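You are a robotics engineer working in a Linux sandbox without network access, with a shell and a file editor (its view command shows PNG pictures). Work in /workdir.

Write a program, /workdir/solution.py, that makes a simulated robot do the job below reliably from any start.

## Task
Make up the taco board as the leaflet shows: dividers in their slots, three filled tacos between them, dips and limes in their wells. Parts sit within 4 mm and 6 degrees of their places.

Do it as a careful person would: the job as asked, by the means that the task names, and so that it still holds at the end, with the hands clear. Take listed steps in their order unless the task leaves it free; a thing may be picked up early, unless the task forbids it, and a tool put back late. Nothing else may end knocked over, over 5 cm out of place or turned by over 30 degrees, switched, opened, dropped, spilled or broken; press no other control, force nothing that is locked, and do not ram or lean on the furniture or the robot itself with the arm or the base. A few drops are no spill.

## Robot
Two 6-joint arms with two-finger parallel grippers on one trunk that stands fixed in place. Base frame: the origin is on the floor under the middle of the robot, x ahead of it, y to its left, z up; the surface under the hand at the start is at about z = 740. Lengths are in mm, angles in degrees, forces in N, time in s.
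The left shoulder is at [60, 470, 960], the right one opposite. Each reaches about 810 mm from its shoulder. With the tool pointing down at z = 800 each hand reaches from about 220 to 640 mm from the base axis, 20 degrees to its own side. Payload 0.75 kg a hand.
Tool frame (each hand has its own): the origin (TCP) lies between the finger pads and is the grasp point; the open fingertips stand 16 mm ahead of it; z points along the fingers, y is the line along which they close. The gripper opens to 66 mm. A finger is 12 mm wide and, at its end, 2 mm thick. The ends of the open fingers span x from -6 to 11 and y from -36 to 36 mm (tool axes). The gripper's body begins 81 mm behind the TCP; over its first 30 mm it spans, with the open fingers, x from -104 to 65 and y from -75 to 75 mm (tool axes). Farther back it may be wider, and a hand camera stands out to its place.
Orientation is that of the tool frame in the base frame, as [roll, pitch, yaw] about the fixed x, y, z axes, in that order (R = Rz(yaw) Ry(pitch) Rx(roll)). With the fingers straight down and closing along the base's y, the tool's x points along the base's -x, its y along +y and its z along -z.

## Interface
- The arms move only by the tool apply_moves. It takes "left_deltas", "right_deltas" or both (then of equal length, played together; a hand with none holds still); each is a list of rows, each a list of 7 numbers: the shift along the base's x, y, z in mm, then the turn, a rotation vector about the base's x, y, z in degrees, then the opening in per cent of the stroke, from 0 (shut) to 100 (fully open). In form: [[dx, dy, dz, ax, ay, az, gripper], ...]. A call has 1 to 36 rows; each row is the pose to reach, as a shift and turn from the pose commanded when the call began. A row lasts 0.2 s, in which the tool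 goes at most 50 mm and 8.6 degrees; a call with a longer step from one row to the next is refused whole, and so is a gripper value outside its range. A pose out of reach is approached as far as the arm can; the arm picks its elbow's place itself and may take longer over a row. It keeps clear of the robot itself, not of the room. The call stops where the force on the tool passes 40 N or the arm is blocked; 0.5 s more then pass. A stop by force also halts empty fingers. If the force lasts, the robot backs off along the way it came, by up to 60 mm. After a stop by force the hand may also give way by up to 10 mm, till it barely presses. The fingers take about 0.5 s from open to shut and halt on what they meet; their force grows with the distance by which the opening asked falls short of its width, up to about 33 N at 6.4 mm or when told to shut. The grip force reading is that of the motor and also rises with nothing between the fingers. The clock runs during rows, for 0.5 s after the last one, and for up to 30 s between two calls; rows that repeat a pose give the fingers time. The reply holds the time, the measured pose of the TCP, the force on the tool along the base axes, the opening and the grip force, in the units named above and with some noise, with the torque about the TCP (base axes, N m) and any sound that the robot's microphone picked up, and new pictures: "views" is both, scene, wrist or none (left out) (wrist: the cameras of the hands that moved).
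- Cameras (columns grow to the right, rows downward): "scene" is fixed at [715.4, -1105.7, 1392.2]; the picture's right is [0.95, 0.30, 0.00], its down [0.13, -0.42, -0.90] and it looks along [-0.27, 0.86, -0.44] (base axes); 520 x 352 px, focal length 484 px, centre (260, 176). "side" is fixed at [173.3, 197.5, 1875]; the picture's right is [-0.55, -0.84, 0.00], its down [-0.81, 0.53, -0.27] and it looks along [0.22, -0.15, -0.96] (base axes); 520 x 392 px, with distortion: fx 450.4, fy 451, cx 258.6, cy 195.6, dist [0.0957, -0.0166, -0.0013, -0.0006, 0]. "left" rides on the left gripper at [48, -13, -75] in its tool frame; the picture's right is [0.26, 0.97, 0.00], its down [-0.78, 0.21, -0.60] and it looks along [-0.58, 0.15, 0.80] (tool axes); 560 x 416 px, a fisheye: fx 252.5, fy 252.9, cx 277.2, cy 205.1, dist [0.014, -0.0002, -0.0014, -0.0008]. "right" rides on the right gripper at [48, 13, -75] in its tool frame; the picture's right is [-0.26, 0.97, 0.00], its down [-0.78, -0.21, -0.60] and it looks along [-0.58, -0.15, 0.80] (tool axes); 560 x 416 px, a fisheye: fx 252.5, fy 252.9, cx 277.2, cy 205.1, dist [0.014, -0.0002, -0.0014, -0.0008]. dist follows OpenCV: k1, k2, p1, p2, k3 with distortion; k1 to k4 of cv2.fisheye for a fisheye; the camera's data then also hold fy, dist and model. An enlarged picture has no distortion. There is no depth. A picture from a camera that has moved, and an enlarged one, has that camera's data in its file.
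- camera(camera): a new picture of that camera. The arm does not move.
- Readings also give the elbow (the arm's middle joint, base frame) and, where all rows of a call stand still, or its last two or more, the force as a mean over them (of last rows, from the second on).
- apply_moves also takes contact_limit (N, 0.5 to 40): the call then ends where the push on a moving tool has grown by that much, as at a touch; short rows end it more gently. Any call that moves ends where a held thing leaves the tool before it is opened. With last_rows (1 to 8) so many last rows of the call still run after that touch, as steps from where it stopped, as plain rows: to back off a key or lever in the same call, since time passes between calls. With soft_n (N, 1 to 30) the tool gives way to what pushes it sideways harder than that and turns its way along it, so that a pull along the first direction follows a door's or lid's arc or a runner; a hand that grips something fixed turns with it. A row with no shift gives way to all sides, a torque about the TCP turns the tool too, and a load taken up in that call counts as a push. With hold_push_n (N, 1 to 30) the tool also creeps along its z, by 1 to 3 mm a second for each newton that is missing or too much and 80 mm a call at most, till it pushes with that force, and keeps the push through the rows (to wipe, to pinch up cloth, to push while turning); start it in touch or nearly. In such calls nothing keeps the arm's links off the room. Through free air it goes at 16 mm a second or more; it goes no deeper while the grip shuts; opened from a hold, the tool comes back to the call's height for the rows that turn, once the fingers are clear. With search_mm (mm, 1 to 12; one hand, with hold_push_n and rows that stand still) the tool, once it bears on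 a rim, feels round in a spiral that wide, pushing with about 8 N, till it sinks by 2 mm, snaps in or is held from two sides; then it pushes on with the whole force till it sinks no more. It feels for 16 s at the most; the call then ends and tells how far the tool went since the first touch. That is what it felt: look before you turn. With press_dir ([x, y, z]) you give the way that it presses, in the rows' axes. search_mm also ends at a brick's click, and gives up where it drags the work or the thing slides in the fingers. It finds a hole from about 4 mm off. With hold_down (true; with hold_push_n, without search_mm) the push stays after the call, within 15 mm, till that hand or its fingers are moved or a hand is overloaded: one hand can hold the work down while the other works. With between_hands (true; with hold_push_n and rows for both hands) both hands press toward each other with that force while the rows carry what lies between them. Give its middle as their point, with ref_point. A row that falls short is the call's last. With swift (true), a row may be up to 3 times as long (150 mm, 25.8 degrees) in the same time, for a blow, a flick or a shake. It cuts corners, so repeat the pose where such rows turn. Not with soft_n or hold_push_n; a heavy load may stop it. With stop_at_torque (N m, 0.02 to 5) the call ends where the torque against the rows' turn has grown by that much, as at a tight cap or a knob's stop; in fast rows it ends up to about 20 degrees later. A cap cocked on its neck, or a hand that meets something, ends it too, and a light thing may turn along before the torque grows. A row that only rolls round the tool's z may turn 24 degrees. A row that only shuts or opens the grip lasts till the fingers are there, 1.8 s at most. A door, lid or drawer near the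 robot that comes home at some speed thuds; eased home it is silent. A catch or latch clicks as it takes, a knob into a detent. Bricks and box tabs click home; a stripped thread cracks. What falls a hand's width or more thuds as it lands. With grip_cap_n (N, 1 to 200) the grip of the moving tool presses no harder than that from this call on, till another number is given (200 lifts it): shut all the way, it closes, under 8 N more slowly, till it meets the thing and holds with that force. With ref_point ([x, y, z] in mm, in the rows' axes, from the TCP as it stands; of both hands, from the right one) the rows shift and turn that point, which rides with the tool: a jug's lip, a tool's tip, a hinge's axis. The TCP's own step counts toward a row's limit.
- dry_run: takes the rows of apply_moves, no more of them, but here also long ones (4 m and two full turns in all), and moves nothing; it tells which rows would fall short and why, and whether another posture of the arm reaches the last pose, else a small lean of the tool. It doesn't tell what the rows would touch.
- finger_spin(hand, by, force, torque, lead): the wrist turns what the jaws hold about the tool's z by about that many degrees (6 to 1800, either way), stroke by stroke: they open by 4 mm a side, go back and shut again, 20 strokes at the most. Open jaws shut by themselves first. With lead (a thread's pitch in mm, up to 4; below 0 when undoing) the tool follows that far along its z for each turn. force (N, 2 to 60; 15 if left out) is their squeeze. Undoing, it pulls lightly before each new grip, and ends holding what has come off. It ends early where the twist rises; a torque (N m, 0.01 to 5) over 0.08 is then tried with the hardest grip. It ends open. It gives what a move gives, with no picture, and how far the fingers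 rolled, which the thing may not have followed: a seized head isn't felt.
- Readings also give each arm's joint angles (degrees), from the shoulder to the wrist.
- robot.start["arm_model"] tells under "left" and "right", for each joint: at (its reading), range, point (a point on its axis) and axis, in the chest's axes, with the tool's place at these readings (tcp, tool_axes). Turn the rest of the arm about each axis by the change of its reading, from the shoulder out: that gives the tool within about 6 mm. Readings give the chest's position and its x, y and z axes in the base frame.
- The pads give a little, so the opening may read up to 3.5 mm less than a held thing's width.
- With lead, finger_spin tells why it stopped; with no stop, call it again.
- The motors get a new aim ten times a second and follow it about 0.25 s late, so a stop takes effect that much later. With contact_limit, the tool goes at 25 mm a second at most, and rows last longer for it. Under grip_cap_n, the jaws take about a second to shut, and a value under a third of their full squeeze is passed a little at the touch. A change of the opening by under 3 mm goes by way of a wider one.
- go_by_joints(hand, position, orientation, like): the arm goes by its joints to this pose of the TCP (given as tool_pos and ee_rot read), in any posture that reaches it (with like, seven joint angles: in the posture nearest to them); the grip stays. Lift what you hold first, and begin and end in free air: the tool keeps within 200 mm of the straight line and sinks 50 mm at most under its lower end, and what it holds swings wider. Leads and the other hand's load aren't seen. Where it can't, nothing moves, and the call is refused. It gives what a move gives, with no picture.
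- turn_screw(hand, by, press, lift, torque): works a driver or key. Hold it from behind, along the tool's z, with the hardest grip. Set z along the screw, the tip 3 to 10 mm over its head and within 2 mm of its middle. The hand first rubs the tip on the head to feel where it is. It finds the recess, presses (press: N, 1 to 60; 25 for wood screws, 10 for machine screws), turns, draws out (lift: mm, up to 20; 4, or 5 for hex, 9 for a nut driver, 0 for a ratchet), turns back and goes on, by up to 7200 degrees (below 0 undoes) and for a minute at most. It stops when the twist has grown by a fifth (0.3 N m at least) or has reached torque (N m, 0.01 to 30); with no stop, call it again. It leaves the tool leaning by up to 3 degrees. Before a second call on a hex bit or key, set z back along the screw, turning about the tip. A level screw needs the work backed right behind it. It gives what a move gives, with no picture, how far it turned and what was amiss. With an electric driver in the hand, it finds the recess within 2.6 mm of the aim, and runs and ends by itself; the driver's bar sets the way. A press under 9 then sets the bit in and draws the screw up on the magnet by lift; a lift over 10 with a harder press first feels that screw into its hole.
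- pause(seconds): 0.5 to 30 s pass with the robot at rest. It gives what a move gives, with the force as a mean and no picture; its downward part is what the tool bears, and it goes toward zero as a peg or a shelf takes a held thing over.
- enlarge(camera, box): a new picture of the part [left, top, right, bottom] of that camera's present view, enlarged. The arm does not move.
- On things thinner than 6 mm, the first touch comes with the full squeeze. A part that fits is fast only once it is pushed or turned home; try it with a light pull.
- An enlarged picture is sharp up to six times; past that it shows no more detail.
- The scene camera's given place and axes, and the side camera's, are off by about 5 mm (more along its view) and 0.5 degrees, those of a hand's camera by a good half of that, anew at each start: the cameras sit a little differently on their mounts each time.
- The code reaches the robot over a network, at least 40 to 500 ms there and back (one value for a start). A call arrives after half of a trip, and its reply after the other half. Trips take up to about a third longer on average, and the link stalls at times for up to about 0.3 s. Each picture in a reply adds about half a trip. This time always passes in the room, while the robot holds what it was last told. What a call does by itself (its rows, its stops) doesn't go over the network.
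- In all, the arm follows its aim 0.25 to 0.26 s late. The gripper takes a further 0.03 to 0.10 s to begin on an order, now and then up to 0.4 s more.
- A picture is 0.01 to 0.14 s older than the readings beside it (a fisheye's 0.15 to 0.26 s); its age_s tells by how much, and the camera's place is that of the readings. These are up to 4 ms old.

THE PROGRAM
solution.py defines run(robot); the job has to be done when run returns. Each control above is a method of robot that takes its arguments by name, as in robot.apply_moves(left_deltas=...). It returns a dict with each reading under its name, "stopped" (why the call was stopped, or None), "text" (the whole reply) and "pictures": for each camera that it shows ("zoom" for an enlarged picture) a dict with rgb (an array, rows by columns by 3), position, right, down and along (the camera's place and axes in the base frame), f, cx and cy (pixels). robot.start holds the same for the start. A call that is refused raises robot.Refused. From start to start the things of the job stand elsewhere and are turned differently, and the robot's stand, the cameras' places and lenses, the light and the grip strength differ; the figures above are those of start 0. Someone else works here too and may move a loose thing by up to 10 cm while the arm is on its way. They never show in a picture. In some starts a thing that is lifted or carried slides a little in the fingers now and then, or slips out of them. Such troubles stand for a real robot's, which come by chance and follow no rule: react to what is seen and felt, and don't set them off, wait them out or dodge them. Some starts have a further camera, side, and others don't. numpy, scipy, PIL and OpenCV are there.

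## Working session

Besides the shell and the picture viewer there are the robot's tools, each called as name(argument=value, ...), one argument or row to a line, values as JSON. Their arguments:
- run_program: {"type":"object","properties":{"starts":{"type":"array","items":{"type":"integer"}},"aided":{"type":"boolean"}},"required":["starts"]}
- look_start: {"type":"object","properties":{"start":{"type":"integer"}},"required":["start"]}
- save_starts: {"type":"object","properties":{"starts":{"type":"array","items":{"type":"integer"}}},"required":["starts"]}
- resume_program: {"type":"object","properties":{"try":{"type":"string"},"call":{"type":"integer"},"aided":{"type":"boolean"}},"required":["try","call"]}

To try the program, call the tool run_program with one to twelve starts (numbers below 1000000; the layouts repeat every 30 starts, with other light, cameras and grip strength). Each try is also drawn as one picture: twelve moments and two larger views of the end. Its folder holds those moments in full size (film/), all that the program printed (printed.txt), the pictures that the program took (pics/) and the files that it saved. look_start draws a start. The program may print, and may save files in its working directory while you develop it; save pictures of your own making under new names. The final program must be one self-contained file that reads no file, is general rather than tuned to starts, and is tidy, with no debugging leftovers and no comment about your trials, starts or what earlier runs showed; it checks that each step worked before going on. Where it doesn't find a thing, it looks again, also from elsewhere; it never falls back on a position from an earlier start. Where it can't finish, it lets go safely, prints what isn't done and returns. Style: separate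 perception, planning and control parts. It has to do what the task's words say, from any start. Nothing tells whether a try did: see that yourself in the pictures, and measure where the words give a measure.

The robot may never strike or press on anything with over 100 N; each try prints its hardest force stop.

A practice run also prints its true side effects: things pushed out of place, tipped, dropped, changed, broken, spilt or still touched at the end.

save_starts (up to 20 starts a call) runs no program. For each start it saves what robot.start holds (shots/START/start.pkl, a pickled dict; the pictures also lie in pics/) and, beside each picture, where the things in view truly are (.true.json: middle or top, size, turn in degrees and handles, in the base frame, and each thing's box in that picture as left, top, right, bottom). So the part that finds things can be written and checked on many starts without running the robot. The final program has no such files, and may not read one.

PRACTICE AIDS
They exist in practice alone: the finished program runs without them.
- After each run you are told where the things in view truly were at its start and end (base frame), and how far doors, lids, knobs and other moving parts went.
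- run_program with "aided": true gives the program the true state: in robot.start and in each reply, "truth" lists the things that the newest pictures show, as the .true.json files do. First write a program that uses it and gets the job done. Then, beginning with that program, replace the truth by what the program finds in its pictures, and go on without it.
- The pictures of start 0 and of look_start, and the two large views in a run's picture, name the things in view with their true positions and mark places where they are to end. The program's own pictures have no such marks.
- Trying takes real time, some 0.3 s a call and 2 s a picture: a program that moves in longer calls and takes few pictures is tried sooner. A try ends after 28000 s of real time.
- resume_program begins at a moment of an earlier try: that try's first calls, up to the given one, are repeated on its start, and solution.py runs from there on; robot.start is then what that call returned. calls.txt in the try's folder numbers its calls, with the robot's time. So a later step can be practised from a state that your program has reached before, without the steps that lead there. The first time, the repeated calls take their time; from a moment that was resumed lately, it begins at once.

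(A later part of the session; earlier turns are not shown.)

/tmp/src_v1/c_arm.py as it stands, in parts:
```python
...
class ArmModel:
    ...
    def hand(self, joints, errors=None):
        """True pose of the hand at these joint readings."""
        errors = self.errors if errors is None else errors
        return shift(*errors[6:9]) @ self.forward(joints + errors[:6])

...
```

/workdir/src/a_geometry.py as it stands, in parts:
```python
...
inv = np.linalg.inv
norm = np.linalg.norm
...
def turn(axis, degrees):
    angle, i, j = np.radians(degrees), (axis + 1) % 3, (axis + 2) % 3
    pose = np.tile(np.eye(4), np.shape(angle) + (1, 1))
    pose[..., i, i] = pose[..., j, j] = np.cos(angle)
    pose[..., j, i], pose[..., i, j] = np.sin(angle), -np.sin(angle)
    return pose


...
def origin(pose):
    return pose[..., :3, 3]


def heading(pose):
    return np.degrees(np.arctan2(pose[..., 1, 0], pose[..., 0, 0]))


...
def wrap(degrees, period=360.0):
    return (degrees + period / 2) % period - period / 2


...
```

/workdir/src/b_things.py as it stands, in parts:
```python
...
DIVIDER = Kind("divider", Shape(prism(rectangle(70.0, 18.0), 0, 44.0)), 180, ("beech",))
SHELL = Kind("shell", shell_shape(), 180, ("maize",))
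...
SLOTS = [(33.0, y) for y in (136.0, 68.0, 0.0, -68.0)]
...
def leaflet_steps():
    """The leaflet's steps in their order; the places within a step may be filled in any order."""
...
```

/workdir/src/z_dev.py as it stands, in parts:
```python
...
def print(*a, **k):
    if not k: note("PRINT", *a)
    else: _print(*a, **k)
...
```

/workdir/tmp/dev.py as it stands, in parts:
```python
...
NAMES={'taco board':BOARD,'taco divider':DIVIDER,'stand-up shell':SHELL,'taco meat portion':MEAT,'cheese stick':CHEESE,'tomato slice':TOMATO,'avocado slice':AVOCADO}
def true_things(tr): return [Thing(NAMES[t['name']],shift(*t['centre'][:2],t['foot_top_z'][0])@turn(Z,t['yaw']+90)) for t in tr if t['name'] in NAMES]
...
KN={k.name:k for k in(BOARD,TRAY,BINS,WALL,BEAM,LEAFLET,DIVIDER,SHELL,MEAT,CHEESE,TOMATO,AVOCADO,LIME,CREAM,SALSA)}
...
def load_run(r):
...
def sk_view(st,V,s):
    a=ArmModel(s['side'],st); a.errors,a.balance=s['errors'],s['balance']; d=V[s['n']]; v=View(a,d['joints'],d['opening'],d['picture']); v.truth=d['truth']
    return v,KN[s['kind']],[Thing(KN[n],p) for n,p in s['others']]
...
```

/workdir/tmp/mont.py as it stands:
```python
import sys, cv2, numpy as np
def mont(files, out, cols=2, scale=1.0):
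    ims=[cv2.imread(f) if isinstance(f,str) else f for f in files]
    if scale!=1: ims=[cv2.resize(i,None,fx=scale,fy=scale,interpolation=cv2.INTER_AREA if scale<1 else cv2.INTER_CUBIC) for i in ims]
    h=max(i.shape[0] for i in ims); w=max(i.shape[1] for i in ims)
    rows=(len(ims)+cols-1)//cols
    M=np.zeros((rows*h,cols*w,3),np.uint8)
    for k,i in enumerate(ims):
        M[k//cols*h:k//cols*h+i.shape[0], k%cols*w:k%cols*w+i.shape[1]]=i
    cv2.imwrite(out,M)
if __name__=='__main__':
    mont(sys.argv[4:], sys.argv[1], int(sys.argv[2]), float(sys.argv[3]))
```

View /workdir/tmp/a.png

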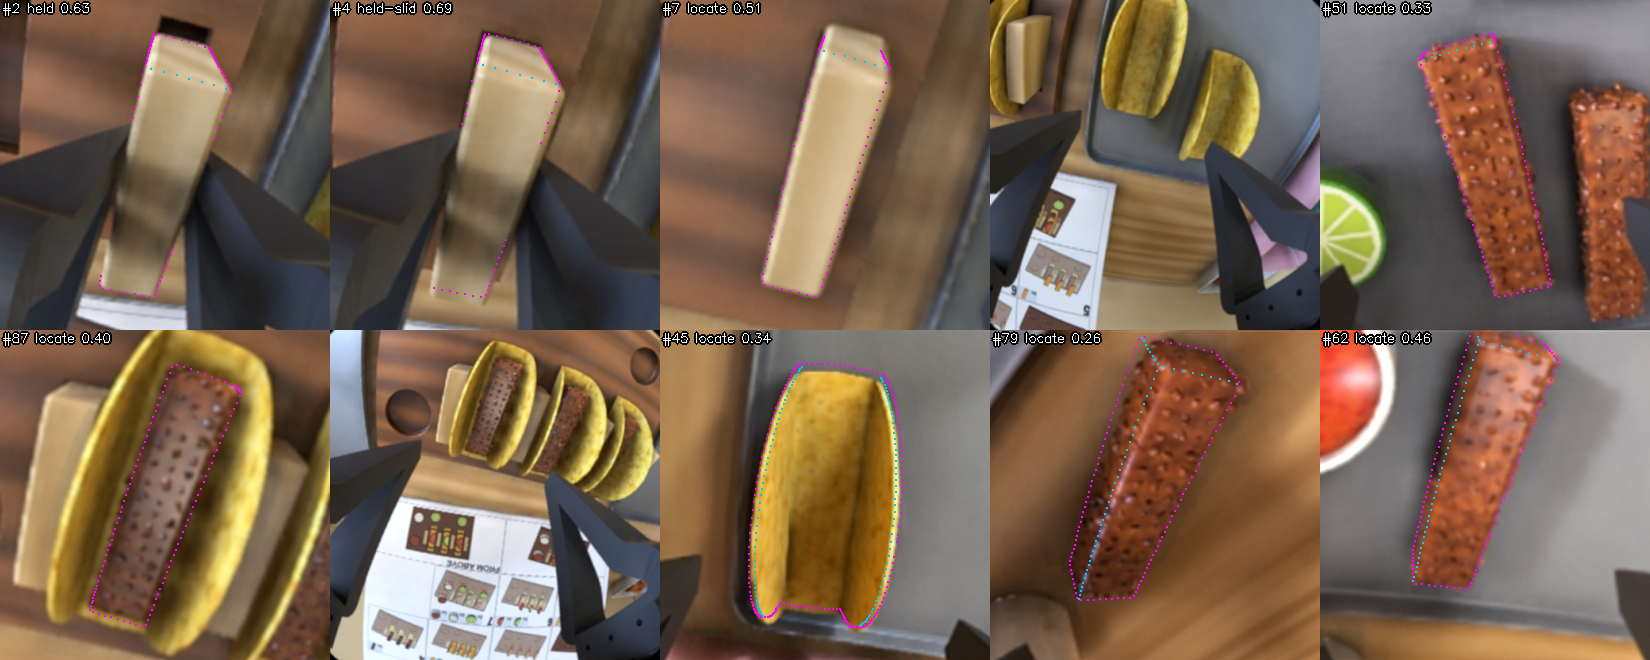

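```bash
cd /workdir && export OMP_NUM_THREADS=1; cat > tmp/tr.py <<'EOF'
from dev import *
PL=[p for s in leaflet_steps() for p in s]
def terr(truth,kind,near,B,byaw):
    T=[t for t in true_things(truth) if t.kind is kind]
    if not T: return None
    rel=min((inv(B)@t.pose for t in T),key=lambda p:norm(origin(p)[:2]-near[:2]))
    return rel if norm(origin(rel)[:2]-near[:2])<25 else None
def fm(p,pl): return '   -   ' if p is None else '%4.1f %4.1f %3.0f %2.0f'%(*(origin(p)-origin(pl.pose)),wrap(heading(p),180))
kinds=sys.argv[1].split(',')
for r in sys.argv[2:]:
  for d in sorted(glob.glob('runs/'+r)):
    st,V,S=load_run(d[5:]); last=[v['truth'] for v in V.values() if v['truth']]
    B=true_things(st['truth'])[0].pose; dv={}
    for tr in last:
        for t in true_things(tr):
            for s in SLOTS:
                if t.kind is DIVIDER and abs(origin(t.pose)[2]-754)<1 and norm(origin(inv(B)@t.pose)[:2]-s)<4: dv[s]=origin(inv(B)@t.pose)[0]-33
    B=B@turn(Z,np.clip(-np.degrees(sum(s[1]*e for s,e in dv.items())/(sum(s[1]**2 for s in dv)+12000)),-.5,.5))
    ks=sorted(S)
    for k in ks:
        s=S[k]
        if s['tag']=='locate' and any(x in s['kind'] for x in kinds) and k>3 and S[k-1]['tag']=='board' and S[k-1]['n']==s['n'] and S[k-2]['n']!=s['n']:
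            h=[S[j] for j in ks if j<k and 'held' in S[j]['tag']][-1]; b=S[h['k']+1]; K=KN[s['kind']]
            est1=inv(S[k-1]['pose'])@s['pose']; est0=inv(b['pose'])@h['pose']; pl=min((p for p in PL if p.kind is K),key=lambda p:norm(origin(p.pose)-origin(est1)))
            sh=terr(V[s['n']]['truth'],SHELL,origin(pl.pose),B,0); v=sk_view(st,V,h)[0]; g=inv(h['pose'])@v.hand
            tl=[t['tilt'] for t in V[h['n']]['truth'] if NAMES.get(t['name']) is K and t['centre'][2]>790]
            print(d[14:],K.name[:4],h['side'][0],'%3.0f'%np.degrees(np.arcsin(g[2,0])),'+' if v.hand[0,0]>0 else '-','held est',fm(est0,pl),'true',fm(terr(V[h['n']]['truth'],K,origin(pl.pose),B,0),pl),'tilt',max(tl+[0]),'| after est',fm(est1,pl),'true',fm(terr(V[s['n']]['truth'],K,origin(pl.pose),B,0),pl),'| shell',fm(sh,pl)[:9])
EOF
python3 tmp/tr.py meat,cheese,shell '013*' | sort -k2,2 -s | sed 's/  */ /g'
```

```text
33 chee l 36 + held est -1.8 1.4 20 0 true -2.2 2.4 19 0 tilt 1 | after est 1.3 0.3 -0 0 true -0.4 0.2 1 0 | shell -0.2 2.2
33 chee l 16 + held est 1.7 -0.9 27 -0 true 0.6 -0.2 27 0 tilt 0 | after est 1.1 1.7 1 0 true 0.8 1.8 1 0 | shell 1.5 -1.3
33 chee r 30 + held est 1.1 0.2 21 0 true -1.3 -0.4 22 0 tilt 0 | after est 0.6 0.7 0 1 true -1.2 0.6 1 1 | shell 1.6 -1.7
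49 chee l 8 + held est 1.3 -0.3 29 0 true 1.1 0.2 29 0 tilt 0 | after est -0.2 0.6 -0 0 true -0.9 0.1 1 0 | shell 1.1 0.2
49 chee l 16 + held est 1.2 -0.2 27 -0 true 1.1 0.1 27 0 tilt 0 | after est 1.3 0.6 0 0 true 0.1 -0.0 1 0 | shell 1.1 0.1
49 chee l 8 + held est -0.2 0.4 27 -0 true -0.9 -0.2 27 -1 tilt 0 | after est -0.6 1.8 0 2 true -1.1 1.8 1 1 | shell 0.0 0.9
90 chee l -0 + held est 0.2 0.2 26 0 true -0.9 0.4 25 -0 tilt 1 | after est 1.2 0.4 0 -1 true 2.1 -0.7 1 -0 | shell 2.1 -0.7
90 chee l 16 + held est 2.2 -1.1 27 1 true 1.7 -0.7 26 1 tilt 0 | after est 2.2 0.1 0 1 true 1.7 -0.7 1 2 | shell 2.7 -1.7
90 chee r 41 + held est 0.4 0.6 21 1 true -0.7 -0.7 22 1 tilt 0 | after est -0.5 0.1 1 0 true -0.7 -0.7 1 -0 | shell 2.3 0.3
33 meat l 8 + held est 1.0 -0.1 36 -0 true 0.7 1.1 38 0 tilt 0 | after est -0.8 3.1 0 1 true -0.0 4.2 0 0 | shell -0.2 2.2
33 meat l 0 + held est 1.7 -1.0 39 0 true 1.6 -0.3 40 0 tilt 0 | after est 0.7 -1.9 -0 0 true 1.5 -1.3 0 0 | shell 1.5 -1.3
33 meat r 30 + held est 1.8 -0.9 30 0 true -3.6 -3.2 32 -1 tilt 1 | after est -3.4 -1.7 0 -1 true -4.6 -3.1 0 0 | shell 1.6 -1.7
34 meat l 16 + held est 0.5 0.2 37 -0 true -1.6 0.9 39 1 tilt 0 | after est -2.1 0.4 -0 0 true -1.6 0.9 0 1 | shell 0.4 0.9
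49 meat l 8 + held est 1.7 -0.7 38 -0 true 0.1 0.1 39 0 tilt 0 | after est -1.9 0.5 -0 -0 true -3.0 0.9 0 0 | shell 1.1 0.2
49 meat l -1 + held est 1.0 -0.1 36 -0 true 0.1 -0.0 39 0 tilt 1 | after est 1.0 -0.2 0 1 true 1.1 0.1 0 0 | shell 1.1 0.1
49 meat l 8 + held est 0.2 -0.3 38 -0 true -1.9 -0.2 40 0 tilt 0 | after est 1.0 3.0 0 -1 true -0.1 2.9 0 0 | shell -1.0 0.8
57 meat l 8 + held est 0.7 -1.8 41 -1 true 2.0 -1.1 42 -1 tilt 1 | after est 2.0 0.4 0 0 true 1.9 0.9 0 -0 | shell 3.0 -1.1
57 meat l 0 + held est 0.6 -1.2 39 0 true 0.4 -1.3 41 -0 tilt 0 | after est 0.3 1.6 0 0 true 0.3 0.7 0 -0 | shell 0.3 -0.3
57 meat l 6 + held est 2.3 -0.3 36 0 true -0.2 -1.4 39 -0 tilt 0 | after est -1.1 0.5 -1 -3 true -3.2 -0.5 0 -4 | shell -2.2 -1.5
90 meat l -0 + held est 0.7 -0.1 37 -0 true 0.1 0.3 38 -0 tilt 0 | after est -2.0 0.9 -1 -0 true -1.9 0.4 0 -0 | shell 2.1 -0.7
90 meat l 8 + held est 1.2 -0.8 39 0 true 0.7 0.3 39 1 tilt 0 | after est 1.5 0.2 -0 1 true 1.7 0.3 0 2 | shell 2.7 -1.7
90 meat r 36 + held est 2.2 -0.6 28 0 true -1.7 -1.7 29 -0 tilt 1 | after est -3.6 0.3 1 0 true -2.7 -1.6 0 -0 | shell 2.3 -0.7
91 meat l 8 + held est 2.6 -0.8 35 0 true 2.4 -1.4 37 1 tilt 0 | after est -1.8 -0.2 -0 1 true -0.6 -0.5 0 1 | shell 1.4 -0.5
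91 meat l 8 + held est 0.5 -0.8 34 0 true -0.5 -1.5 40 -1 tilt 0 | after est -0.6 -0.2 -0 0 true -0.5 -0.5 0 -0 | shell 2.5 -1.4
91 meat l 8 + held est 0.4 0.0 38 0 true -0.5 -0.5 39 -0 tilt 0 | after est 0.4 -0.2 -1 0 true -0.5 -0.5 0 -0 | shell 0.5 -0.5
33 shel l -1 + held est 0.5 -0.5 5 0 true 0.5 0.1 5 0 tilt 1 | after est -0.3 0.7 -1 0 true -0.3 1.2 0 0 | shell -0.3 1.2
33 shel l -1 + held est -0.3 -0.5 5 -0 true 0.6 -0.2 4 0 tilt 2 | after est 2.0 -0.7 -1 0 true 1.6 -0.3 0 0 | shell 1.6 -0.3
33 shel l 7 + held est -0.1 -0.0 5 0 true -0.2 0.5 6 0 tilt 0 | after est 2.5 -1.5 -1 0 true 1.7 -0.7 0 0 | shell 1.7 -0.7
34 shel l 7 + held est -0.2 -0.3 5 -0 true -0.7 -1.1 6 -0 tilt 0 | after est 0.6 1.0 -1 0 true 0.4 0.9 0 1 | shell 0.4 0.9
34 shel l 6 + held est -0.3 -0.3 4 -0 true 0.1 -1.1 5 -0 tilt 1 | after est 0.8 -0.6 -1 -0 true 0.1 -1.1 0 -0 | shell 0.1 -1.1
34 shel l 6 + held est 0.3 -0.8 5 -0 true 0.9 -1.1 6 1 tilt 1 | after est 0.8 -0.1 -1 -0 true 0.9 -0.1 0 1 | shell 0.9 -0.1
49 shel l -1 + held est 0.8 0.0 6 -0 true 0.1 0.1 7 0 tilt 0 | after est 0.7 -0.4 -1 0 true 1.1 0.2 0 0 | shell 1.1 0.2
49 shel l 7 + held est 0.4 0.3 5 0 true 0.1 -0.0 6 0 tilt 1 | after est 1.6 0.3 -1 0 true 1.1 0.1 0 0 | shell 1.1 0.1
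49 shel l 6 + held est 1.3 -0.0 6 0 true 1.1 -0.1 7 0 tilt 1 | after est -0.1 -0.4 -1 0 true -0.9 -0.2 0 0 | shell -0.9 -0.2
57 shel l 7 + held est 1.0 -0.4 5 0 true 1.0 -1.2 6 -0 tilt 0 | after est 2.4 -0.8 -1 -0 true 3.0 -1.1 0 -0 | shell 3.0 -1.1
57 shel l 6 + held est -0.2 -0.6 4 0 true -0.7 -0.3 5 -0 tilt 1 | after est 0.4 -0.4 -1 0 true 0.4 -1.3 0 -0 | shell 0.4 -1.3
57 shel l -1 + held est 0.0 0.4 4 0 true -1.2 -0.4 5 -0 tilt 0 | after est 1.4 -0.2 -0 0 true 0.8 -0.3 0 -0 | shell 0.8 -0.3
90 shel l 7 + held est -1.9 -0.0 3 0 true -1.9 -0.6 3 1 tilt 1 | after est 1.8 -0.3 -0 -0 true 2.1 -0.7 0 -0 | shell 2.1 -0.7
90 shel l 7 + held est -0.4 0.3 4 0 true -0.3 0.3 5 1 tilt 0 | after est 2.8 -1.5 -0 0 true 2.7 -1.7 0 1 | shell 2.7 -1.7
90 shel l 7 + held est -0.1 -0.2 6 -0 true 0.3 -0.7 7 1 tilt 0 | after est 2.1 0.1 -1 0 true 2.3 0.3 0 1 | shell 2.3 0.3
91 shel l -1 + held est 1.8 0.0 4 -0 true 2.4 -0.4 4 -0 tilt 1 | after est 0.6 -0.3 -1 0 true 1.4 -1.5 0 -0 | shell 1.4 -1.5
91 shel l -1 + held est -2.0 -0.3 2 0 true -0.5 -0.5 3 -0 tilt 1 | after est 2.0 -0.7 -1 -0 true 2.5 -1.4 0 -0 | shell 2.5 -1.4
91 shel l -1 + held est -0.4 -0.4 5 0 true 0.6 -1.5 5 1 tilt 1 | after est 0.2 0.1 -1 0 true 0.5 -0.5 0 1 | shell 0.5 -0.5
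```

```bash
cd /workdir && cat build.sh && wc -l src/* && cat src/a_geometry* src/b_things*
```

```text
#!/bin/bash
cd /workdir
if [ "$1" = final ]; then cat src/[a-y]_*.py | grep -v '#DEV' > solution.py; else cat src/[a-z]_*.py > solution.py; fi
python3 -m py_compile solution.py && wc -l solution.py
   83 src/a_geometry.py
  162 src/b_things.py
   77 src/c_arm.py
  295 src/d_perception.py
  250 src/d_scene.py
  325 src/e_planning.py
  134 src/f_control.py
  179 src/f_hand.py
  128 src/g_job.py
   34 src/z_dev.py
 1667 total
"""Make up the taco board as the leaflet shows.

Parts of this file: geometry, models of the things and the arms, perception,
planning, control, and the job itself.  Lengths are in mm and angles in degrees;
a pose is a 4 x 4 matrix in the robot's base frame.
"""
import itertools
from collections import Counter
from dataclasses import dataclass, field

import cv2
import numpy as np
from scipy.optimize import least_squares
from scipy.spatial import ConvexHull
from scipy.spatial.transform import Rotation

# =============================================================================
# Geometry
# =============================================================================

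X, Y, Z = range(3)
inv = np.linalg.inv
norm = np.linalg.norm


def shift(x=0.0, y=0.0, z=0.0):
    offset = np.stack(np.broadcast_arrays(x, y, z), -1)
    pose = np.tile(np.eye(4), offset.shape[:-1] + (1, 1))
    pose[..., :3, 3] = offset
    return pose


def turn(axis, degrees):
    angle, i, j = np.radians(degrees), (axis + 1) % 3, (axis + 2) % 3
    pose = np.tile(np.eye(4), np.shape(angle) + (1, 1))
    pose[..., i, i] = pose[..., j, j] = np.cos(angle)
    pose[..., j, i], pose[..., i, j] = np.sin(angle), -np.sin(angle)
    return pose


def apply(pose, points):
    return points @ np.swapaxes(pose[..., :3, :3], -1, -2) + pose[..., None, :3, 3]


def origin(pose):
    return pose[..., :3, 3]


def heading(pose):
    return np.degrees(np.arctan2(pose[..., 1, 0], pose[..., 0, 0]))


def level(pose, height):
    """The upright pose at that height with the same place and heading."""
    return shift(*origin(pose)[:2], height) @ turn(Z, heading(pose))


def unit(vectors):
    return vectors / np.maximum(norm(vectors, axis=-1, keepdims=True), 1e-9)


def wrap(degrees, period=360.0):
    return (degrees + period / 2) % period - period / 2


def nudged(pose, step):
    """The pose shifted by step[:3] and turned by step[3:], both in its own axes."""
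    change = shift(*step[:3])
    change[:3, :3] = Rotation.from_rotvec(step[3:], degrees=True).as_matrix()
    return pose @ change


def step_between(start, end):
    """The step that nudges one pose into the other."""
    change = inv(start) @ end
    rotation = Rotation.from_matrix(change[..., :3, :3]).as_rotvec(degrees=True)
    return np.concatenate([origin(change), rotation], -1)


def grid(*axes):
    return np.stack(np.meshgrid(*axes, indexing="ij"), -1).reshape(-1, len(axes)).astype(float)


# =============================================================================
# Models of the things
# =============================================================================

TABLE = 740.0
TRAY_FLOOR = 4.0
BOARD_TOP = 24.0
WELL_DEPTH = 10.0


def rectangle(length, width):
    return np.array([[-1, -1], [1, -1], [1, 1], [-1, 1]]) * [length / 2, width / 2]


def circle(diameter, sides=32):
    angles = np.arange(sides) * 2 * np.pi / sides
    return np.column_stack([np.cos(angles), np.sin(angles)]) * diameter / 2


def segment(chord, rise):
    """A slice's outline about the middle of its bounding box, the round side toward -y."""
    radius = (chord ** 2 / 4 + rise ** 2) / (2 * rise)
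    angles = np.linspace(-1, 1, 15) * np.arcsin(chord / 2 / radius)
    return np.column_stack([radius * np.sin(angles), radius * (1 - np.cos(angles)) - rise / 2])


def prism(outline, *heights):
    return np.vstack([np.column_stack([outline, np.full(len(outline), z)]) for z in heights])


def hull_planes(corners):
    return np.unique(ConvexHull(corners).equations.round(5), axis=0)


class Shape:
    """A rigid form of convex pieces that stands on z = 0, with samples along its edges.

    Planes bound each piece; covers bound it with all the room beneath it.
    Each sample has a point, a direction and the normals of the two faces that meet
    there.  Holes are outlines in the top face, of which only the rims are sampled.
    """

    def __init__(self, *pieces, holes=(), pitch=2.5):
        self.pieces = pieces
        self.corners = np.vstack(pieces)
        self.planes = [hull_planes(corners) for corners in pieces]
        self.covers = [hull_planes(np.vstack([corners, corners * [1, 1, 0] - [0, 0, 500]])) for corners in pieces]
        self.size = np.ptp(self.corners, axis=0)
        self.radius = norm(self.corners[:, :2], axis=1).max()
        self.footprint = self.corners[ConvexHull(self.corners[:, :2]).vertices, :2]
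        edges = [edge + (False,) for corners in pieces for edge in self._creases(corners)]
        for hole in holes:
            rim, up = prism(hole, self.size[Z]), np.eye(3)[Z]
            edges += [(a, b, up, unit(np.cross(up, b - a)), True) for a, b in zip(rim, np.roll(rim, -1, 0))]
        samples = []
        for a, b, first, second, is_rim in edges:
            count = max(1, round(norm(b - a) / pitch))
            samples += [(a + (b - a) * (i + 0.5) / count, unit(b - a), (first, second), is_rim) for i in range(count)]
        self.points, self.directions, self.normals, self.rims = map(np.array, zip(*samples))
        self.sharp = (self.normals[:, 0] * self.normals[:, 1]).sum(1) < 0.6

    @staticmethod
    def _creases(corners):
        hull = ConvexHull(corners)
        for face, neighbours in enumerate(hull.neighbors):
            for opposite, other in enumerate(neighbours):
                first, second = hull.equations[[face, other], :3]
                if face < other and first @ second < 0.9999:
                    yield (*corners[np.delete(hull.simplices[face], opposite)], first, second)


def shell_shape(length=128.0, foot=36.2, mouth=51.5, height=63.0, wall=2.1):
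    """An oval sheet, folded into a flat floor and two leaning sides."""
    half_sheet = height + foot / 2
    fold = np.arcsin(foot / 2 / half_sheet)
    angles = np.linspace(fold, np.pi - fold, 17)
    x, z = length / 2 * np.cos(angles), half_sheet * np.sin(angles) - foot / 2
    y = (foot + (mouth - foot) * z / height) / 2
    side = np.vstack([np.column_stack([x, y - inset, z]) for inset in (0, wall)])
    angles = np.linspace(-fold, fold, 5)
    end = np.column_stack([length / 2 * np.cos(angles), half_sheet * np.sin(angles)])
    return Shape(side, side * [1, -1, 1], prism(np.vstack([end, -end]), 0, wall))


def lime_shape(diameter=46.0, height=26.0, foot=29.0):
    angles = np.linspace(0, np.arccos(foot / diameter), 4)
    return Shape(np.vstack([prism(circle(diameter * np.cos(a), 24), height * (1 - np.sin(a) / np.sin(angles[-1])))
                            for a in angles]))


def tray_shape(length=350.0, width=280.0, height=14.0, rim=5.0):
    ends = [rectangle(rim, width) + [side * (length - rim) / 2, 0] for side in (1, -1)]
    sides = [rectangle(length, rim) + [0, side * (width - rim) / 2] for side in (1, -1)]
    return Shape(*[prism(outline, 0, height) for outline in ends + sides],
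                 prism(rectangle(length, width), 0, TRAY_FLOOR), pitch=12.0)


@dataclass(eq=False)
class Kind:
    """A sort of thing: its form, its colours, and the turn after which it looks the same (0: round)."""

    name: str
    shape: Shape
    period: float
    colours: tuple
    face: tuple = ()


CUP = Shape(prism(circle(54.0), 0, 34.0))
SLICE = Shape(prism(segment(58.0, 25.0), 0, 12.0))

DIVIDER = Kind("divider", Shape(prism(rectangle(70.0, 18.0), 0, 44.0)), 180, ("beech",))
SHELL = Kind("shell", shell_shape(), 180, ("maize",))
MEAT = Kind("meat", Shape(prism(rectangle(97.0, 23.0), 0, 19.0)), 180, ("meat",))
CHEESE = Kind("cheese", Shape(prism(rectangle(84.0, 24.0), 0, 12.0)), 180, ("cheese",))
TOMATO = Kind("tomato slice", SLICE, 360, ("red",))
AVOCADO = Kind("avocado slice", SLICE, 360, ("green",))
LIME = Kind("lime", lime_shape(), 0, ("green",))
CREAM = Kind("cream dip", CUP, 0, ("white",))
SALSA = Kind("salsa dip", CUP, 0, ("white", "red"), face=("red",))
FILLINGS = (MEAT, CHEESE, TOMATO, AVOCADO)

SLOTS = [(33.0, y) for y in (136.0, 68.0, 0.0, -68.0)]
LIME_WELLS = [(-74.0, 102.0), (-74.0, -34.0)]
DIP_WELLS = [(60.0, -120.0), (-58.0, -120.0)]
HOLES = ([rectangle(71.6, 19.6) + at for at in SLOTS] + [circle(43.6) + at for at in LIME_WELLS]
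         + [circle(55.6) + at for at in DIP_WELLS])

BOARD = Kind("board", Shape(prism(rectangle(220.0, 320.0), 0, BOARD_TOP), holes=HOLES, pitch=4.0), 360, ("walnut",))
TRAY = Kind("tray", tray_shape(), 180, ("grey",))
SHEET = np.column_stack([rectangle(150.0, 421.0), [3.0, 266.0, 266.0, 3.0]])
LEAFLET = Kind("leaflet", Shape(np.vstack([SHEET, SHEET * [1, 1, 0]]), pitch=20.0), 360, ("white",))
BIN_RIM = prism(rectangle(286.0, 185.0), 71.0)
BINS = Kind("row of bins", Shape(prism(rectangle(590.0, 190.0) + [150, 0], 0, 74.0),
                                 prism(rectangle(220.0, 150.0), 0, 130.0), pitch=50.0), 360, ("plastic",))
WALL = Kind("wall", Shape(prism(rectangle(2000.0, 400.0) + [0, 200], 0, 1000.0), pitch=500.0), 360, ())
BEAM = Kind("robot's beam", Shape(prism(rectangle(350.0, 1300.0), 0, 92.0), pitch=500.0), 360, ())

FLOORS = {TRAY: TRAY_FLOOR, BOARD: BOARD_TOP}


@dataclass(eq=False)
class Place:
    """Where a part belongs, in the board's frame."""

    kind: Kind
    pose: np.ndarray


def leaflet_steps():
    """The leaflet's steps in their order; the places within a step may be filled in any order."""
    tacos = [(33.0, y) for y in (102.0, 34.0, -34.0)]

    def step(kinds, spots, height):
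        return [Place(kind, shift(*spot, BOARD_TOP + height)) for kind, spot in zip(kinds, spots)]

    return [step([DIVIDER] * 4, SLOTS, -WELL_DEPTH),
            step([SHELL] * 3, tacos, 0.0),
            step([MEAT] * 3, tacos, 3.0),
            step([CHEESE] * 3, tacos, 22.0),
            step([TOMATO, AVOCADO, TOMATO], tacos, 34.0),
            step([LIME, LIME, SALSA, CREAM], LIME_WELLS + DIP_WELLS, -WELL_DEPTH)]
```

```bash
cd /workdir && cat src/c_arm* src/d_perception*
```

```text
# =============================================================================
# Model of an arm
# =============================================================================

# The hand frame lies between the fingertips: z points back to the wrist, x away
# from the hand's camera, y along the closing line.
TOOL_TO_HAND = shift(z=16.0) @ turn(Y, 180.0)
UPPER_ARM, FOREARM, HAND_LENGTH = 305.9, 300.0, 215.7
STROKE = 66.0

# How far an arm may differ from its readings: joint zeros, place of the shoulder,
# place and turn of the hand's camera.
ERROR_SPREAD = np.array([1.5, 1.0, 1.0, 3.0, 2.0, 3.0] + [7.0, 7.0, 4.0] + [2.5, 2.5, 4.0] + [0.3] * 3)


class ArmModel:
    """Kinematics of one arm, as read from its motors and as it truly stands."""

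    def __init__(self, side, start):
        self.side = side
        self.sign = 1 if side == "left" else -1
        self.shoulder = np.array([60.0, 470.0 * self.sign, 960.0])
        self.errors = np.zeros(len(ERROR_SPREAD))
        self.balance = np.ones(3)
        picture = start["pictures"][side]
        camera = shift(*picture["position"])
        camera[:3, :3] = Rotation.from_matrix(
            np.transpose([picture["right"], picture["down"], picture["along"]])).as_matrix()
        self.nominal_mount = inv(self.read_pose(start)) @ camera

    def read_pose(self, reply):
        tool = shift(*reply[self.side + "_tool_pos"])
        tool[:3, :3] = Rotation.from_euler("xyz", reply[self.side + "_ee_rot"], degrees=True).as_matrix()
        return tool @ TOOL_TO_HAND

    def forward(self, joints):
        q = np.moveaxis(joints, -1, 0)
        return (shift(*self.shoulder) @ turn(Z, q[0]) @ turn(Y, q[1]) @ shift(z=UPPER_ARM)
                @ turn(Y, q[2]) @ shift(z=FOREARM) @ turn(Z, q[3]) @ turn(Y, q[4]) @ turn(Z, q[5])
                @ shift(z=HAND_LENGTH) @ turn(Y, 180.0))

    def inverse(self, pose):
        x, y, z = np.moveaxis(origin(pose) + HAND_LENGTH * pose[..., :3, Z] - self.shoulder, -1, 0)
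        bend = (x * x + y * y + z * z - UPPER_ARM ** 2 - FOREARM ** 2) / (2 * UPPER_ARM * FOREARM)
        elbow = np.arccos(np.clip(bend, -1, 1))
        lift = np.arctan2(np.hypot(x, y), z) - np.arctan2(FOREARM * np.sin(elbow), UPPER_ARM + FOREARM * np.cos(elbow))
        swing = np.arctan2(y, x)
        wrist = turn(Y, -np.degrees(lift + elbow)) @ turn(Z, -np.degrees(swing)) @ pose @ turn(Y, 180.0)
        return np.degrees(np.stack([swing, lift, elbow,
                                    np.arctan2(wrist[..., 1, 2], wrist[..., 0, 2]),
                                    np.arccos(np.clip(wrist[..., 2, 2], -1, 1)),
                                    np.arctan2(wrist[..., 2, 1], -wrist[..., 2, 0])], -1))

    def hand(self, joints, errors=None):
        """True pose of the hand at these joint readings."""
        errors = self.errors if errors is None else errors
        return shift(*errors[6:9]) @ self.forward(joints + errors[:6])

    def mount(self, errors=None):
        """True pose of the camera in the hand frame."""
        return nudged(self.nominal_mount, (self.errors if errors is None else errors)[9:])

    def camera(self, joints, errors=None):
        return self.hand(joints, errors) @ self.mount(errors)

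    def joints_for(self, pose):
        """Joint readings at which the hand truly has this pose."""
        return self.inverse(shift(*-self.errors[6:9]) @ pose) - self.errors[:6]

    def slack(self, pose):
        """Degrees left to the nearest joint limit, stretched elbow or straight wrist."""
        joints = self.joints_for(pose)
        low = np.array([-80.0, -40.0, 15.0, -110.0, 10.0, -168.0])
        high = np.array([80.0, 80.5, 163.0, 110.0, 120.0, 168.0])
        return np.minimum(joints - low, high - joints).min(-1)


# =============================================================================
# Perception
# =============================================================================

BOARD_COLOUR = np.array([143.0, 100.0, 73.0])

# Typical colours of each material, from shaded to glaring, under a light that gives the board its colour.
SWATCHES = {
    "beech": [(120, 92, 60), (149, 128, 96), (221, 180, 124), (244, 210, 154), (255, 240, 190)],
    "maize": [(100, 72, 15), (132, 88, 14), (142, 105, 31), (188, 150, 56), (225, 185, 65), (236, 216, 112)],
    "meat": [(68, 36, 25), (110, 54, 29), (136, 72, 46), (150, 90, 70), (185, 105, 68)],
    "cheese": [(140, 88, 20), (203, 140, 42), (243, 177, 70), (252, 195, 95), (255, 221, 116), (255, 248, 155),
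               (255, 252, 190)],
    "red": [(146, 35, 20), (175, 58, 33), (220, 80, 45), (236, 105, 62), (252, 132, 96)],
    "green": [(45, 72, 15), (70, 130, 35), (107, 142, 51), (180, 208, 85), (212, 224, 122), (236, 245, 165),
              (246, 254, 195)],
    "white": [(164, 151, 136), (185, 180, 178), (230, 216, 199), (220, 228, 240), (254, 252, 244)],
    "walnut": [(60, 38, 25), (94, 65, 49), (142, 93, 62), (146, 104, 78), (130, 102, 90), (185, 130, 95)],
    "grey": [(73, 70, 68), (98, 97, 98), (131, 128, 127), (129, 131, 142), (170, 168, 174)],
    "table": [(133, 102, 70), (151, 109, 66), (189, 147, 96), (194, 159, 116), (220, 172, 115)],
    "plastic": [(45, 75, 100), (70, 110, 145), (110, 150, 195), (185, 125, 135), (135, 85, 90)],
    "dark": [(45, 43, 43), (20, 20, 20)],
}
BACKGROUNDS = ("walnut", "grey", "table")
OPPONENT = np.array([[1 / 3, 1 / 3, 1 / 3], [1.0, -1.0, 0.0], [0.0, 1.0, -1.0]], np.float32)
COLOUR_SPREAD = np.array([0.25, 0.05, 0.09])


def opponent(rgb):
    """Brightness, redness and yellowness on a logarithmic scale."""
    return np.log(np.asarray(rgb, np.float32) + 15) @ OPPONENT.T


def material_tables():
    """For each material, how likely each cell of the colour cube is to show it."""
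    cells = opponent(grid(*[np.arange(3, 256, 6)] * 3)) / COLOUR_SPREAD
    likeness = {name: np.max([(1 + ((cells - swatch) ** 2).sum(1) / 8) ** -5
                              for swatch in opponent(swatches) / COLOUR_SPREAD], 0)
                for name, swatches in SWATCHES.items()}
    rivalry = {name: value * (1.0 if name in BACKGROUNDS else 0.15) for name, value in likeness.items()}
    total = sum(rivalry.values()) + 1e-3
    return {name: (value / (value + total - rivalry[name])).astype(np.float32) for name, value in likeness.items()}


MATERIALS = material_tables()

FINGER_WEDGE = np.array([[side * (7 + 0.25 * z), y, z] for z in (-0.7, 68.0)
                         for y in (0.085 * z, 2.5 + 0.42 * z) for side in (1, -1)])
FINGER_ROOT = np.array([[side * x, y, z] for x, z in ((20, 56), (26, 59), (27.5, 64), (25, 72), (20, 115))
                        for y in (6, 29) for side in (1, -1)])


def placed_planes(planes, pose):
    normals = planes[:, :3] @ pose[:3, :3].T
    return np.column_stack([normals, planes[:, 3] - normals @ origin(pose)])


def hits(planes, eye, points, before=1.0):
    """Whether the lines of sight enter a convex piece before that share of the way to the points."""
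    slopes = (points - eye) @ planes[:, :3].T + 1e-9
    shares = -(planes[:, :3] @ eye + planes[:, 3]) / slopes
    entry = np.where(slopes < 0, shares, 0).max(1)
    return entry < np.minimum(np.where(slopes > 0, shares, np.inf).min(1), before)


def sample(image, pixels):
    flat = pixels.reshape(-1, pixels.shape[-2], 2).astype(np.float32)
    values = cv2.remap(image, flat, None, cv2.INTER_LINEAR, borderMode=cv2.BORDER_REPLICATE)
    return values.reshape(pixels.shape[:-1] + image.shape[2:])


@dataclass(eq=False)
class Thing:
    kind: Kind
    pose: np.ndarray

    @property
    def middle(self):
        return apply(self.pose, np.array([[0, 0, self.kind.shape.size[Z] / 2]]))[0]


class View:
    """One picture of a hand's fisheye camera, and where it was taken from."""

    FIELD = 1.07

    def __init__(self, arm, joints, opening, picture):
        self.arm, self.joints, self.opening, self.rgb = arm, joints, opening, picture["rgb"]
        self.focal = np.array([picture["f"], picture.get("fy", picture["f"])])
        self.centre = np.array([picture["cx"], picture["cy"]])
        self.distortion = np.append(np.asarray(picture["dist"])[::-1], 1.0)
        self.tones = opponent(cv2.GaussianBlur(self.rgb.astype(np.float32), (0, 0), 0.6)) * np.float32([1, 2, 1.2])
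        across, down = (cv2.Sobel(self.tones, -1, *order, scale=1 / 8) for order in ((1, 0), (0, 1)))
        doubled = np.dstack([(across ** 2 - down ** 2).sum(2), 2 * (across * down).sum(2)])
        self.grain = cv2.GaussianBlur(doubled / (norm(doubled, axis=2, keepdims=True) + 0.04 ** 2), (0, 0), 0.8)
        self.refresh()

    def refresh(self):
        """Take over the arm's present calibration and white balance."""
        self.hand, self.camera = self.arm.hand(self.joints), self.arm.camera(self.joints)
        self.eye = origin(self.camera)
        balanced = np.where(self.rgb < 250, np.minimum(self.rgb * self.arm.balance, 255), self.rgb)
        self.cells = (balanced // 6).astype(np.int32) @ np.int32([43 * 43, 43, 1])
        rows, columns = np.indices(self.rgb.shape[:2])
        free = (norm((np.dstack([columns, rows]) - self.centre) / self.focal, axis=2) < self.FIELD).astype(np.uint8)
        for piece, side in itertools.product((FINGER_WEDGE, FINGER_ROOT), (1, -1)):
            corners = apply(self.hand, (piece + [0, self.opening / 2, 0]) * [1, side, 1])
            pixels = self.project((corners + corners[:, None]).reshape(-1, 3) / 2)
            cv2.fillConvexPoly(free, cv2.convexHull(pixels.round().astype(np.int32)), 0)
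        self.free = cv2.erode(free, np.ones((7, 7)), borderValue=0).astype(np.float32)

    def project(self, points):
        local = (points - self.eye) @ self.camera[:3, :3]
        off_axis = np.maximum(np.hypot(local[..., 0], local[..., 1]), 1e-9)
        angle = np.minimum(np.arctan2(off_axis, local[..., 2]), 1.5)
        stretch = angle * np.polyval(self.distortion, angle ** 2) / off_axis
        return local[..., :2] * stretch[..., None] * self.focal + self.centre

    def material(self, names):
        return sum(MATERIALS[name] for name in names)[self.cells]

    def shows(self, points, others=()):
        """Which points lie in the picture, hidden by neither the fingers nor the other things."""
        shown = sample(self.free, self.project(points)) > 0.9
        centre = points.mean(0)
        sight, extent = centre - self.eye, norm(points - centre, axis=1).max()
        for thing in others:
            nearest = self.eye + sight * np.clip((thing.middle - self.eye) @ sight / (sight @ sight), 0, 1)
            if norm(thing.middle - nearest) < extent + norm(thing.kind.shape.size) / 2:
                for planes in thing.kind.shape.planes:
                    shown &= ~hits(placed_planes(planes, thing.pose) - [0, 0, 0, 0.5], self.eye, points, 0.985)
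        return shown


class Contour:
    """The edges of a shape as a view would show them, and how they move with its pose."""

    def __init__(self, view, kind, pose, others):
        shape = kind.shape
        eye = apply(inv(pose), view.eye[None])[0]
        sights = unit(eye - shape.points)
        facing = np.einsum("nij,nj->ni", shape.normals, sights)
        boundary = (facing[:, 0] > 0) != (facing[:, 1] > 0)
        index = np.flatnonzero(boundary | (shape.sharp & (facing.min(1) > np.where(shape.rims, 0, 0.12))))
        for planes in shape.planes:
            index = index[~hits(planes + [0, 0, 0, 0.1], eye, shape.points[index], 1.0)]
        shown = view.shows(apply(pose, shape.points[index]), others)
        self.share = shown.mean()
        index = index[shown]
        self.count = len(index)
        points, self.rims = shape.points[index], shape.rims[index]
        outward = unit(np.cross(shape.directions[index], sights[index]))
        outward *= np.where((outward * shape.normals[index, 1]).sum(1) * self.rims
                            + (outward * shape.normals[index].sum(1)).sum(1) * ~self.rims < 0, -1, 1)[:, None]
        self.outline = boundary[index] & ~self.rims
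        for planes in shape.planes:
            self.outline &= ~hits(planes, eye, points + outward, np.inf)
        self.pixels = view.project(apply(pose, points))
        by_shift = np.stack([view.project(apply(pose, points + axis * 0.1)) - self.pixels
                             for axis in np.eye(3)], -1) / 0.1
        self.motion = np.concatenate([by_shift, np.radians(np.cross(points[:, None], by_shift))], -1)
        along = np.einsum("nij,nj->ni", by_shift, shape.directions[index])
        self.weights = np.minimum(norm(along, axis=1) * 1.5, 1.0)
        self.along = unit(along)
        self.across = self.along[:, ::-1] * [1, -1]
        self.across *= np.sign(np.einsum("ni,nij,nj->n", self.across, by_shift, outward))[:, None]

    def likeness(self, view, material, steps):
        """How well the picture's edges and colours agree with the contour after each step."""
        pixels = self.pixels + (self.motion @ steps.T).transpose(2, 0, 1)
        x, y = self.across.T
        score = (sample(view.grain, pixels) * np.column_stack([x * x - y * y, 2 * x * y])).sum(2)
        if self.outline.any():
            rim, across = pixels[:, self.outline], 2.0 * self.across[self.outline]
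            score[:, self.outline] += sample(material, rim - across) - sample(material, rim + across)
        return score @ self.weights / self.weights.sum()

    def contrast(self, material):
        """How much more of its material the picture shows inside the outline than around it."""
        if not self.outline.any():
            return 0.0
        rim, across = self.pixels[self.outline], self.across[self.outline]
        inside = rim + (rim.mean(0) - rim) * np.array([0.15, 0.35, 0.6])[:, None, None]
        return sample(material, inside).mean() - sample(material, rim + 4 * across).mean()

    def edges(self, view, material, reach):
        """Offsets and strengths of the picture's edges on a line across each sample."""
        offsets = np.arange(-reach - 2, reach + 2.1, 0.5)
        lines = self.pixels[:, None] + offsets[:, None] * self.across[:, None]
        tones = sum(sample(view.tones, lines + side * self.along[:, None]) for side in (-1.2, 0, 1.2)) / 3
        slope = np.gradient(tones, 0.5, axis=1)
        strength = np.where(self.rims[:, None], -slope[..., 0], norm(slope, axis=2))
        before, at, after = strength[:, 3:-5], strength[:, 4:-4], strength[:, 5:-3]
        peaks = (at >= before) & (at > after) & (at > 0)
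        places = offsets[4:-4] + 0.25 * (before - after) / np.minimum(before - 2 * at + after, -1e-6) * peaks
        own = sample(material, lines)
        fitting = np.where(self.outline[:, None], np.clip(0.6 + own[:, :-8] - own[:, 8:], 0.15, 1.0), 0.8)
        return places, peaks * fitting * at ** 2 / (at ** 2 + 0.028 ** 2)


@dataclass
class Match:
    """A pose found in a view: how firmly (information), on how much of the thing (share), and how well."""

    pose: np.ndarray
    information: np.ndarray = field(default_factory=lambda: np.zeros((6, 6)))
    share: float = 0.0
    support: float = 0.0
    colour: float = 0.0

    @property
    def quality(self):
        return self.support + 0.7 * self.colour


def search(view, kind, pose, others, span):
    """The best pose on a grid of steps within the span along each of the six axes."""
    contour = Contour(view, kind, pose, others)
    if contour.count < 8:
        return pose
    pace = np.sqrt((contour.motion ** 2).sum(1).mean(0))
    counts = np.minimum(np.ceil(np.asarray(span) * pace / 1.5), 9).astype(int)
    steps = grid(*[np.linspace(-limit, limit, 2 * count + 1) for limit, count in zip(span, counts)])
    scores = contour.likeness(view, view.material(kind.colours), steps)
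    return nudged(pose, steps[np.argmax(scores - 0.03 * ((steps / np.maximum(span, 1e-9)) ** 2).sum(1))])


def fit(view, kind, pose, others, spread, expected=None, reaches=(4.0, 2.5, 2.0)):
    """Move the pose till its edges lie on the picture's, held near the expected pose by the spread."""
    material = view.material(kind.colours)
    expected = pose if expected is None else expected
    stiffness = np.diag(1 / np.square(spread))
    for reach in reaches:
        contour = Contour(view, kind, pose, others)
        if contour.count < 8:
            return Match(pose)
        places, strengths = contour.edges(view, material, reach)
        motion = np.einsum("ni,nij->nj", contour.across, contour.motion)
        astray, step, rows = step_between(expected, pose), np.zeros(6), np.arange(contour.count)
        for width in reach * np.array([0.7, 0.5, 0.4]):
            nearness = strengths / (1 + ((places - (motion @ step)[:, None]) / width) ** 2) ** 2
            best = nearness.argmax(1)
            weighted = motion.T * nearness[rows, best] * contour.weights
            step = np.linalg.solve(weighted @ motion + stiffness, weighted @ places[rows, best] - stiffness @ astray)
        pose = nudged(pose, step)
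    return Match(pose, weighted @ motion, contour.share, np.average(nearness.max(1), weights=contour.weights),
                 contour.contrast(material))


def floor_heights(points, things):
    """The height of the table, tray or board beneath each point."""
    heights = np.full(len(points), TABLE)
    for thing in things:
        if thing.kind in FLOORS:
            over = (abs(apply(inv(thing.pose), points)[:, :2]) < thing.kind.shape.size[:2] / 2).all(1)
            heights[over] = TABLE + FLOORS[thing.kind]
    return heights


def grounded(pose, things):
    return level(pose, floor_heights(origin(pose)[None], things)[0])


def likely_poses(kind, views, most, things=()):
    """Poses at which the views show a patch of the kind's colour and outline."""
    shape = kind.shape
    pitch = max(3.0, shape.radius / 30)
    xs, ys = np.arange(130, 950, pitch), np.arange(-760, 900, pitch)
    points = grid(xs, ys, [shape.size[Z] * (0.6 if kind is SHELL else 1.0)])
    points[:, Z] += floor_heights(points, things)
    points = points.reshape(len(xs), len(ys), 3)
    total, weight = 0.0, 1e-3
    for view in views:
        pixels = view.project(points)
        trust = sample(view.free, pixels) * ((view.eye[Z] - points[..., Z]) / norm(view.eye - points, axis=2)) ** 4
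        total, weight = total + trust * sample(view.material(kind.face or kind.colours), pixels), weight + trust
    plan = (total / weight).astype(np.float32)
    yaws = np.arange(0, kind.period or 1, np.clip(600 / shape.radius, 4, 15))
    half = int(shape.radius / pitch) + 4
    responses = []
    for yaw in yaws:
        inside = np.zeros((2 * half + 1,) * 2, np.float32)
        outline = shape.footprint @ turn(Z, yaw)[:2, :2].T / pitch + half
        cv2.fillConvexPoly(inside, (outline[:, ::-1] * 16).round().astype(np.int32), 1, shift=4)
        around = cv2.dilate(inside, np.ones((5, 5))) - inside
        responses.append(cv2.filter2D(plan, -1, inside / inside.sum() - around / around.sum()))
    best, best_yaw = np.max(responses, 0), np.argmax(responses, 0)
    poses = []
    while len(poses) < most and best.max() > 0.08:
        i, j = np.unravel_index(best.argmax(), best.shape)
        poses.append(grounded(shift(xs[i], ys[j]) @ turn(Z, yaws[best_yaw[i, j]]), things))
        cv2.circle(best, (int(j), int(i)), int(0.7 * shape.radius / pitch), 0, -1)
    return poses
```

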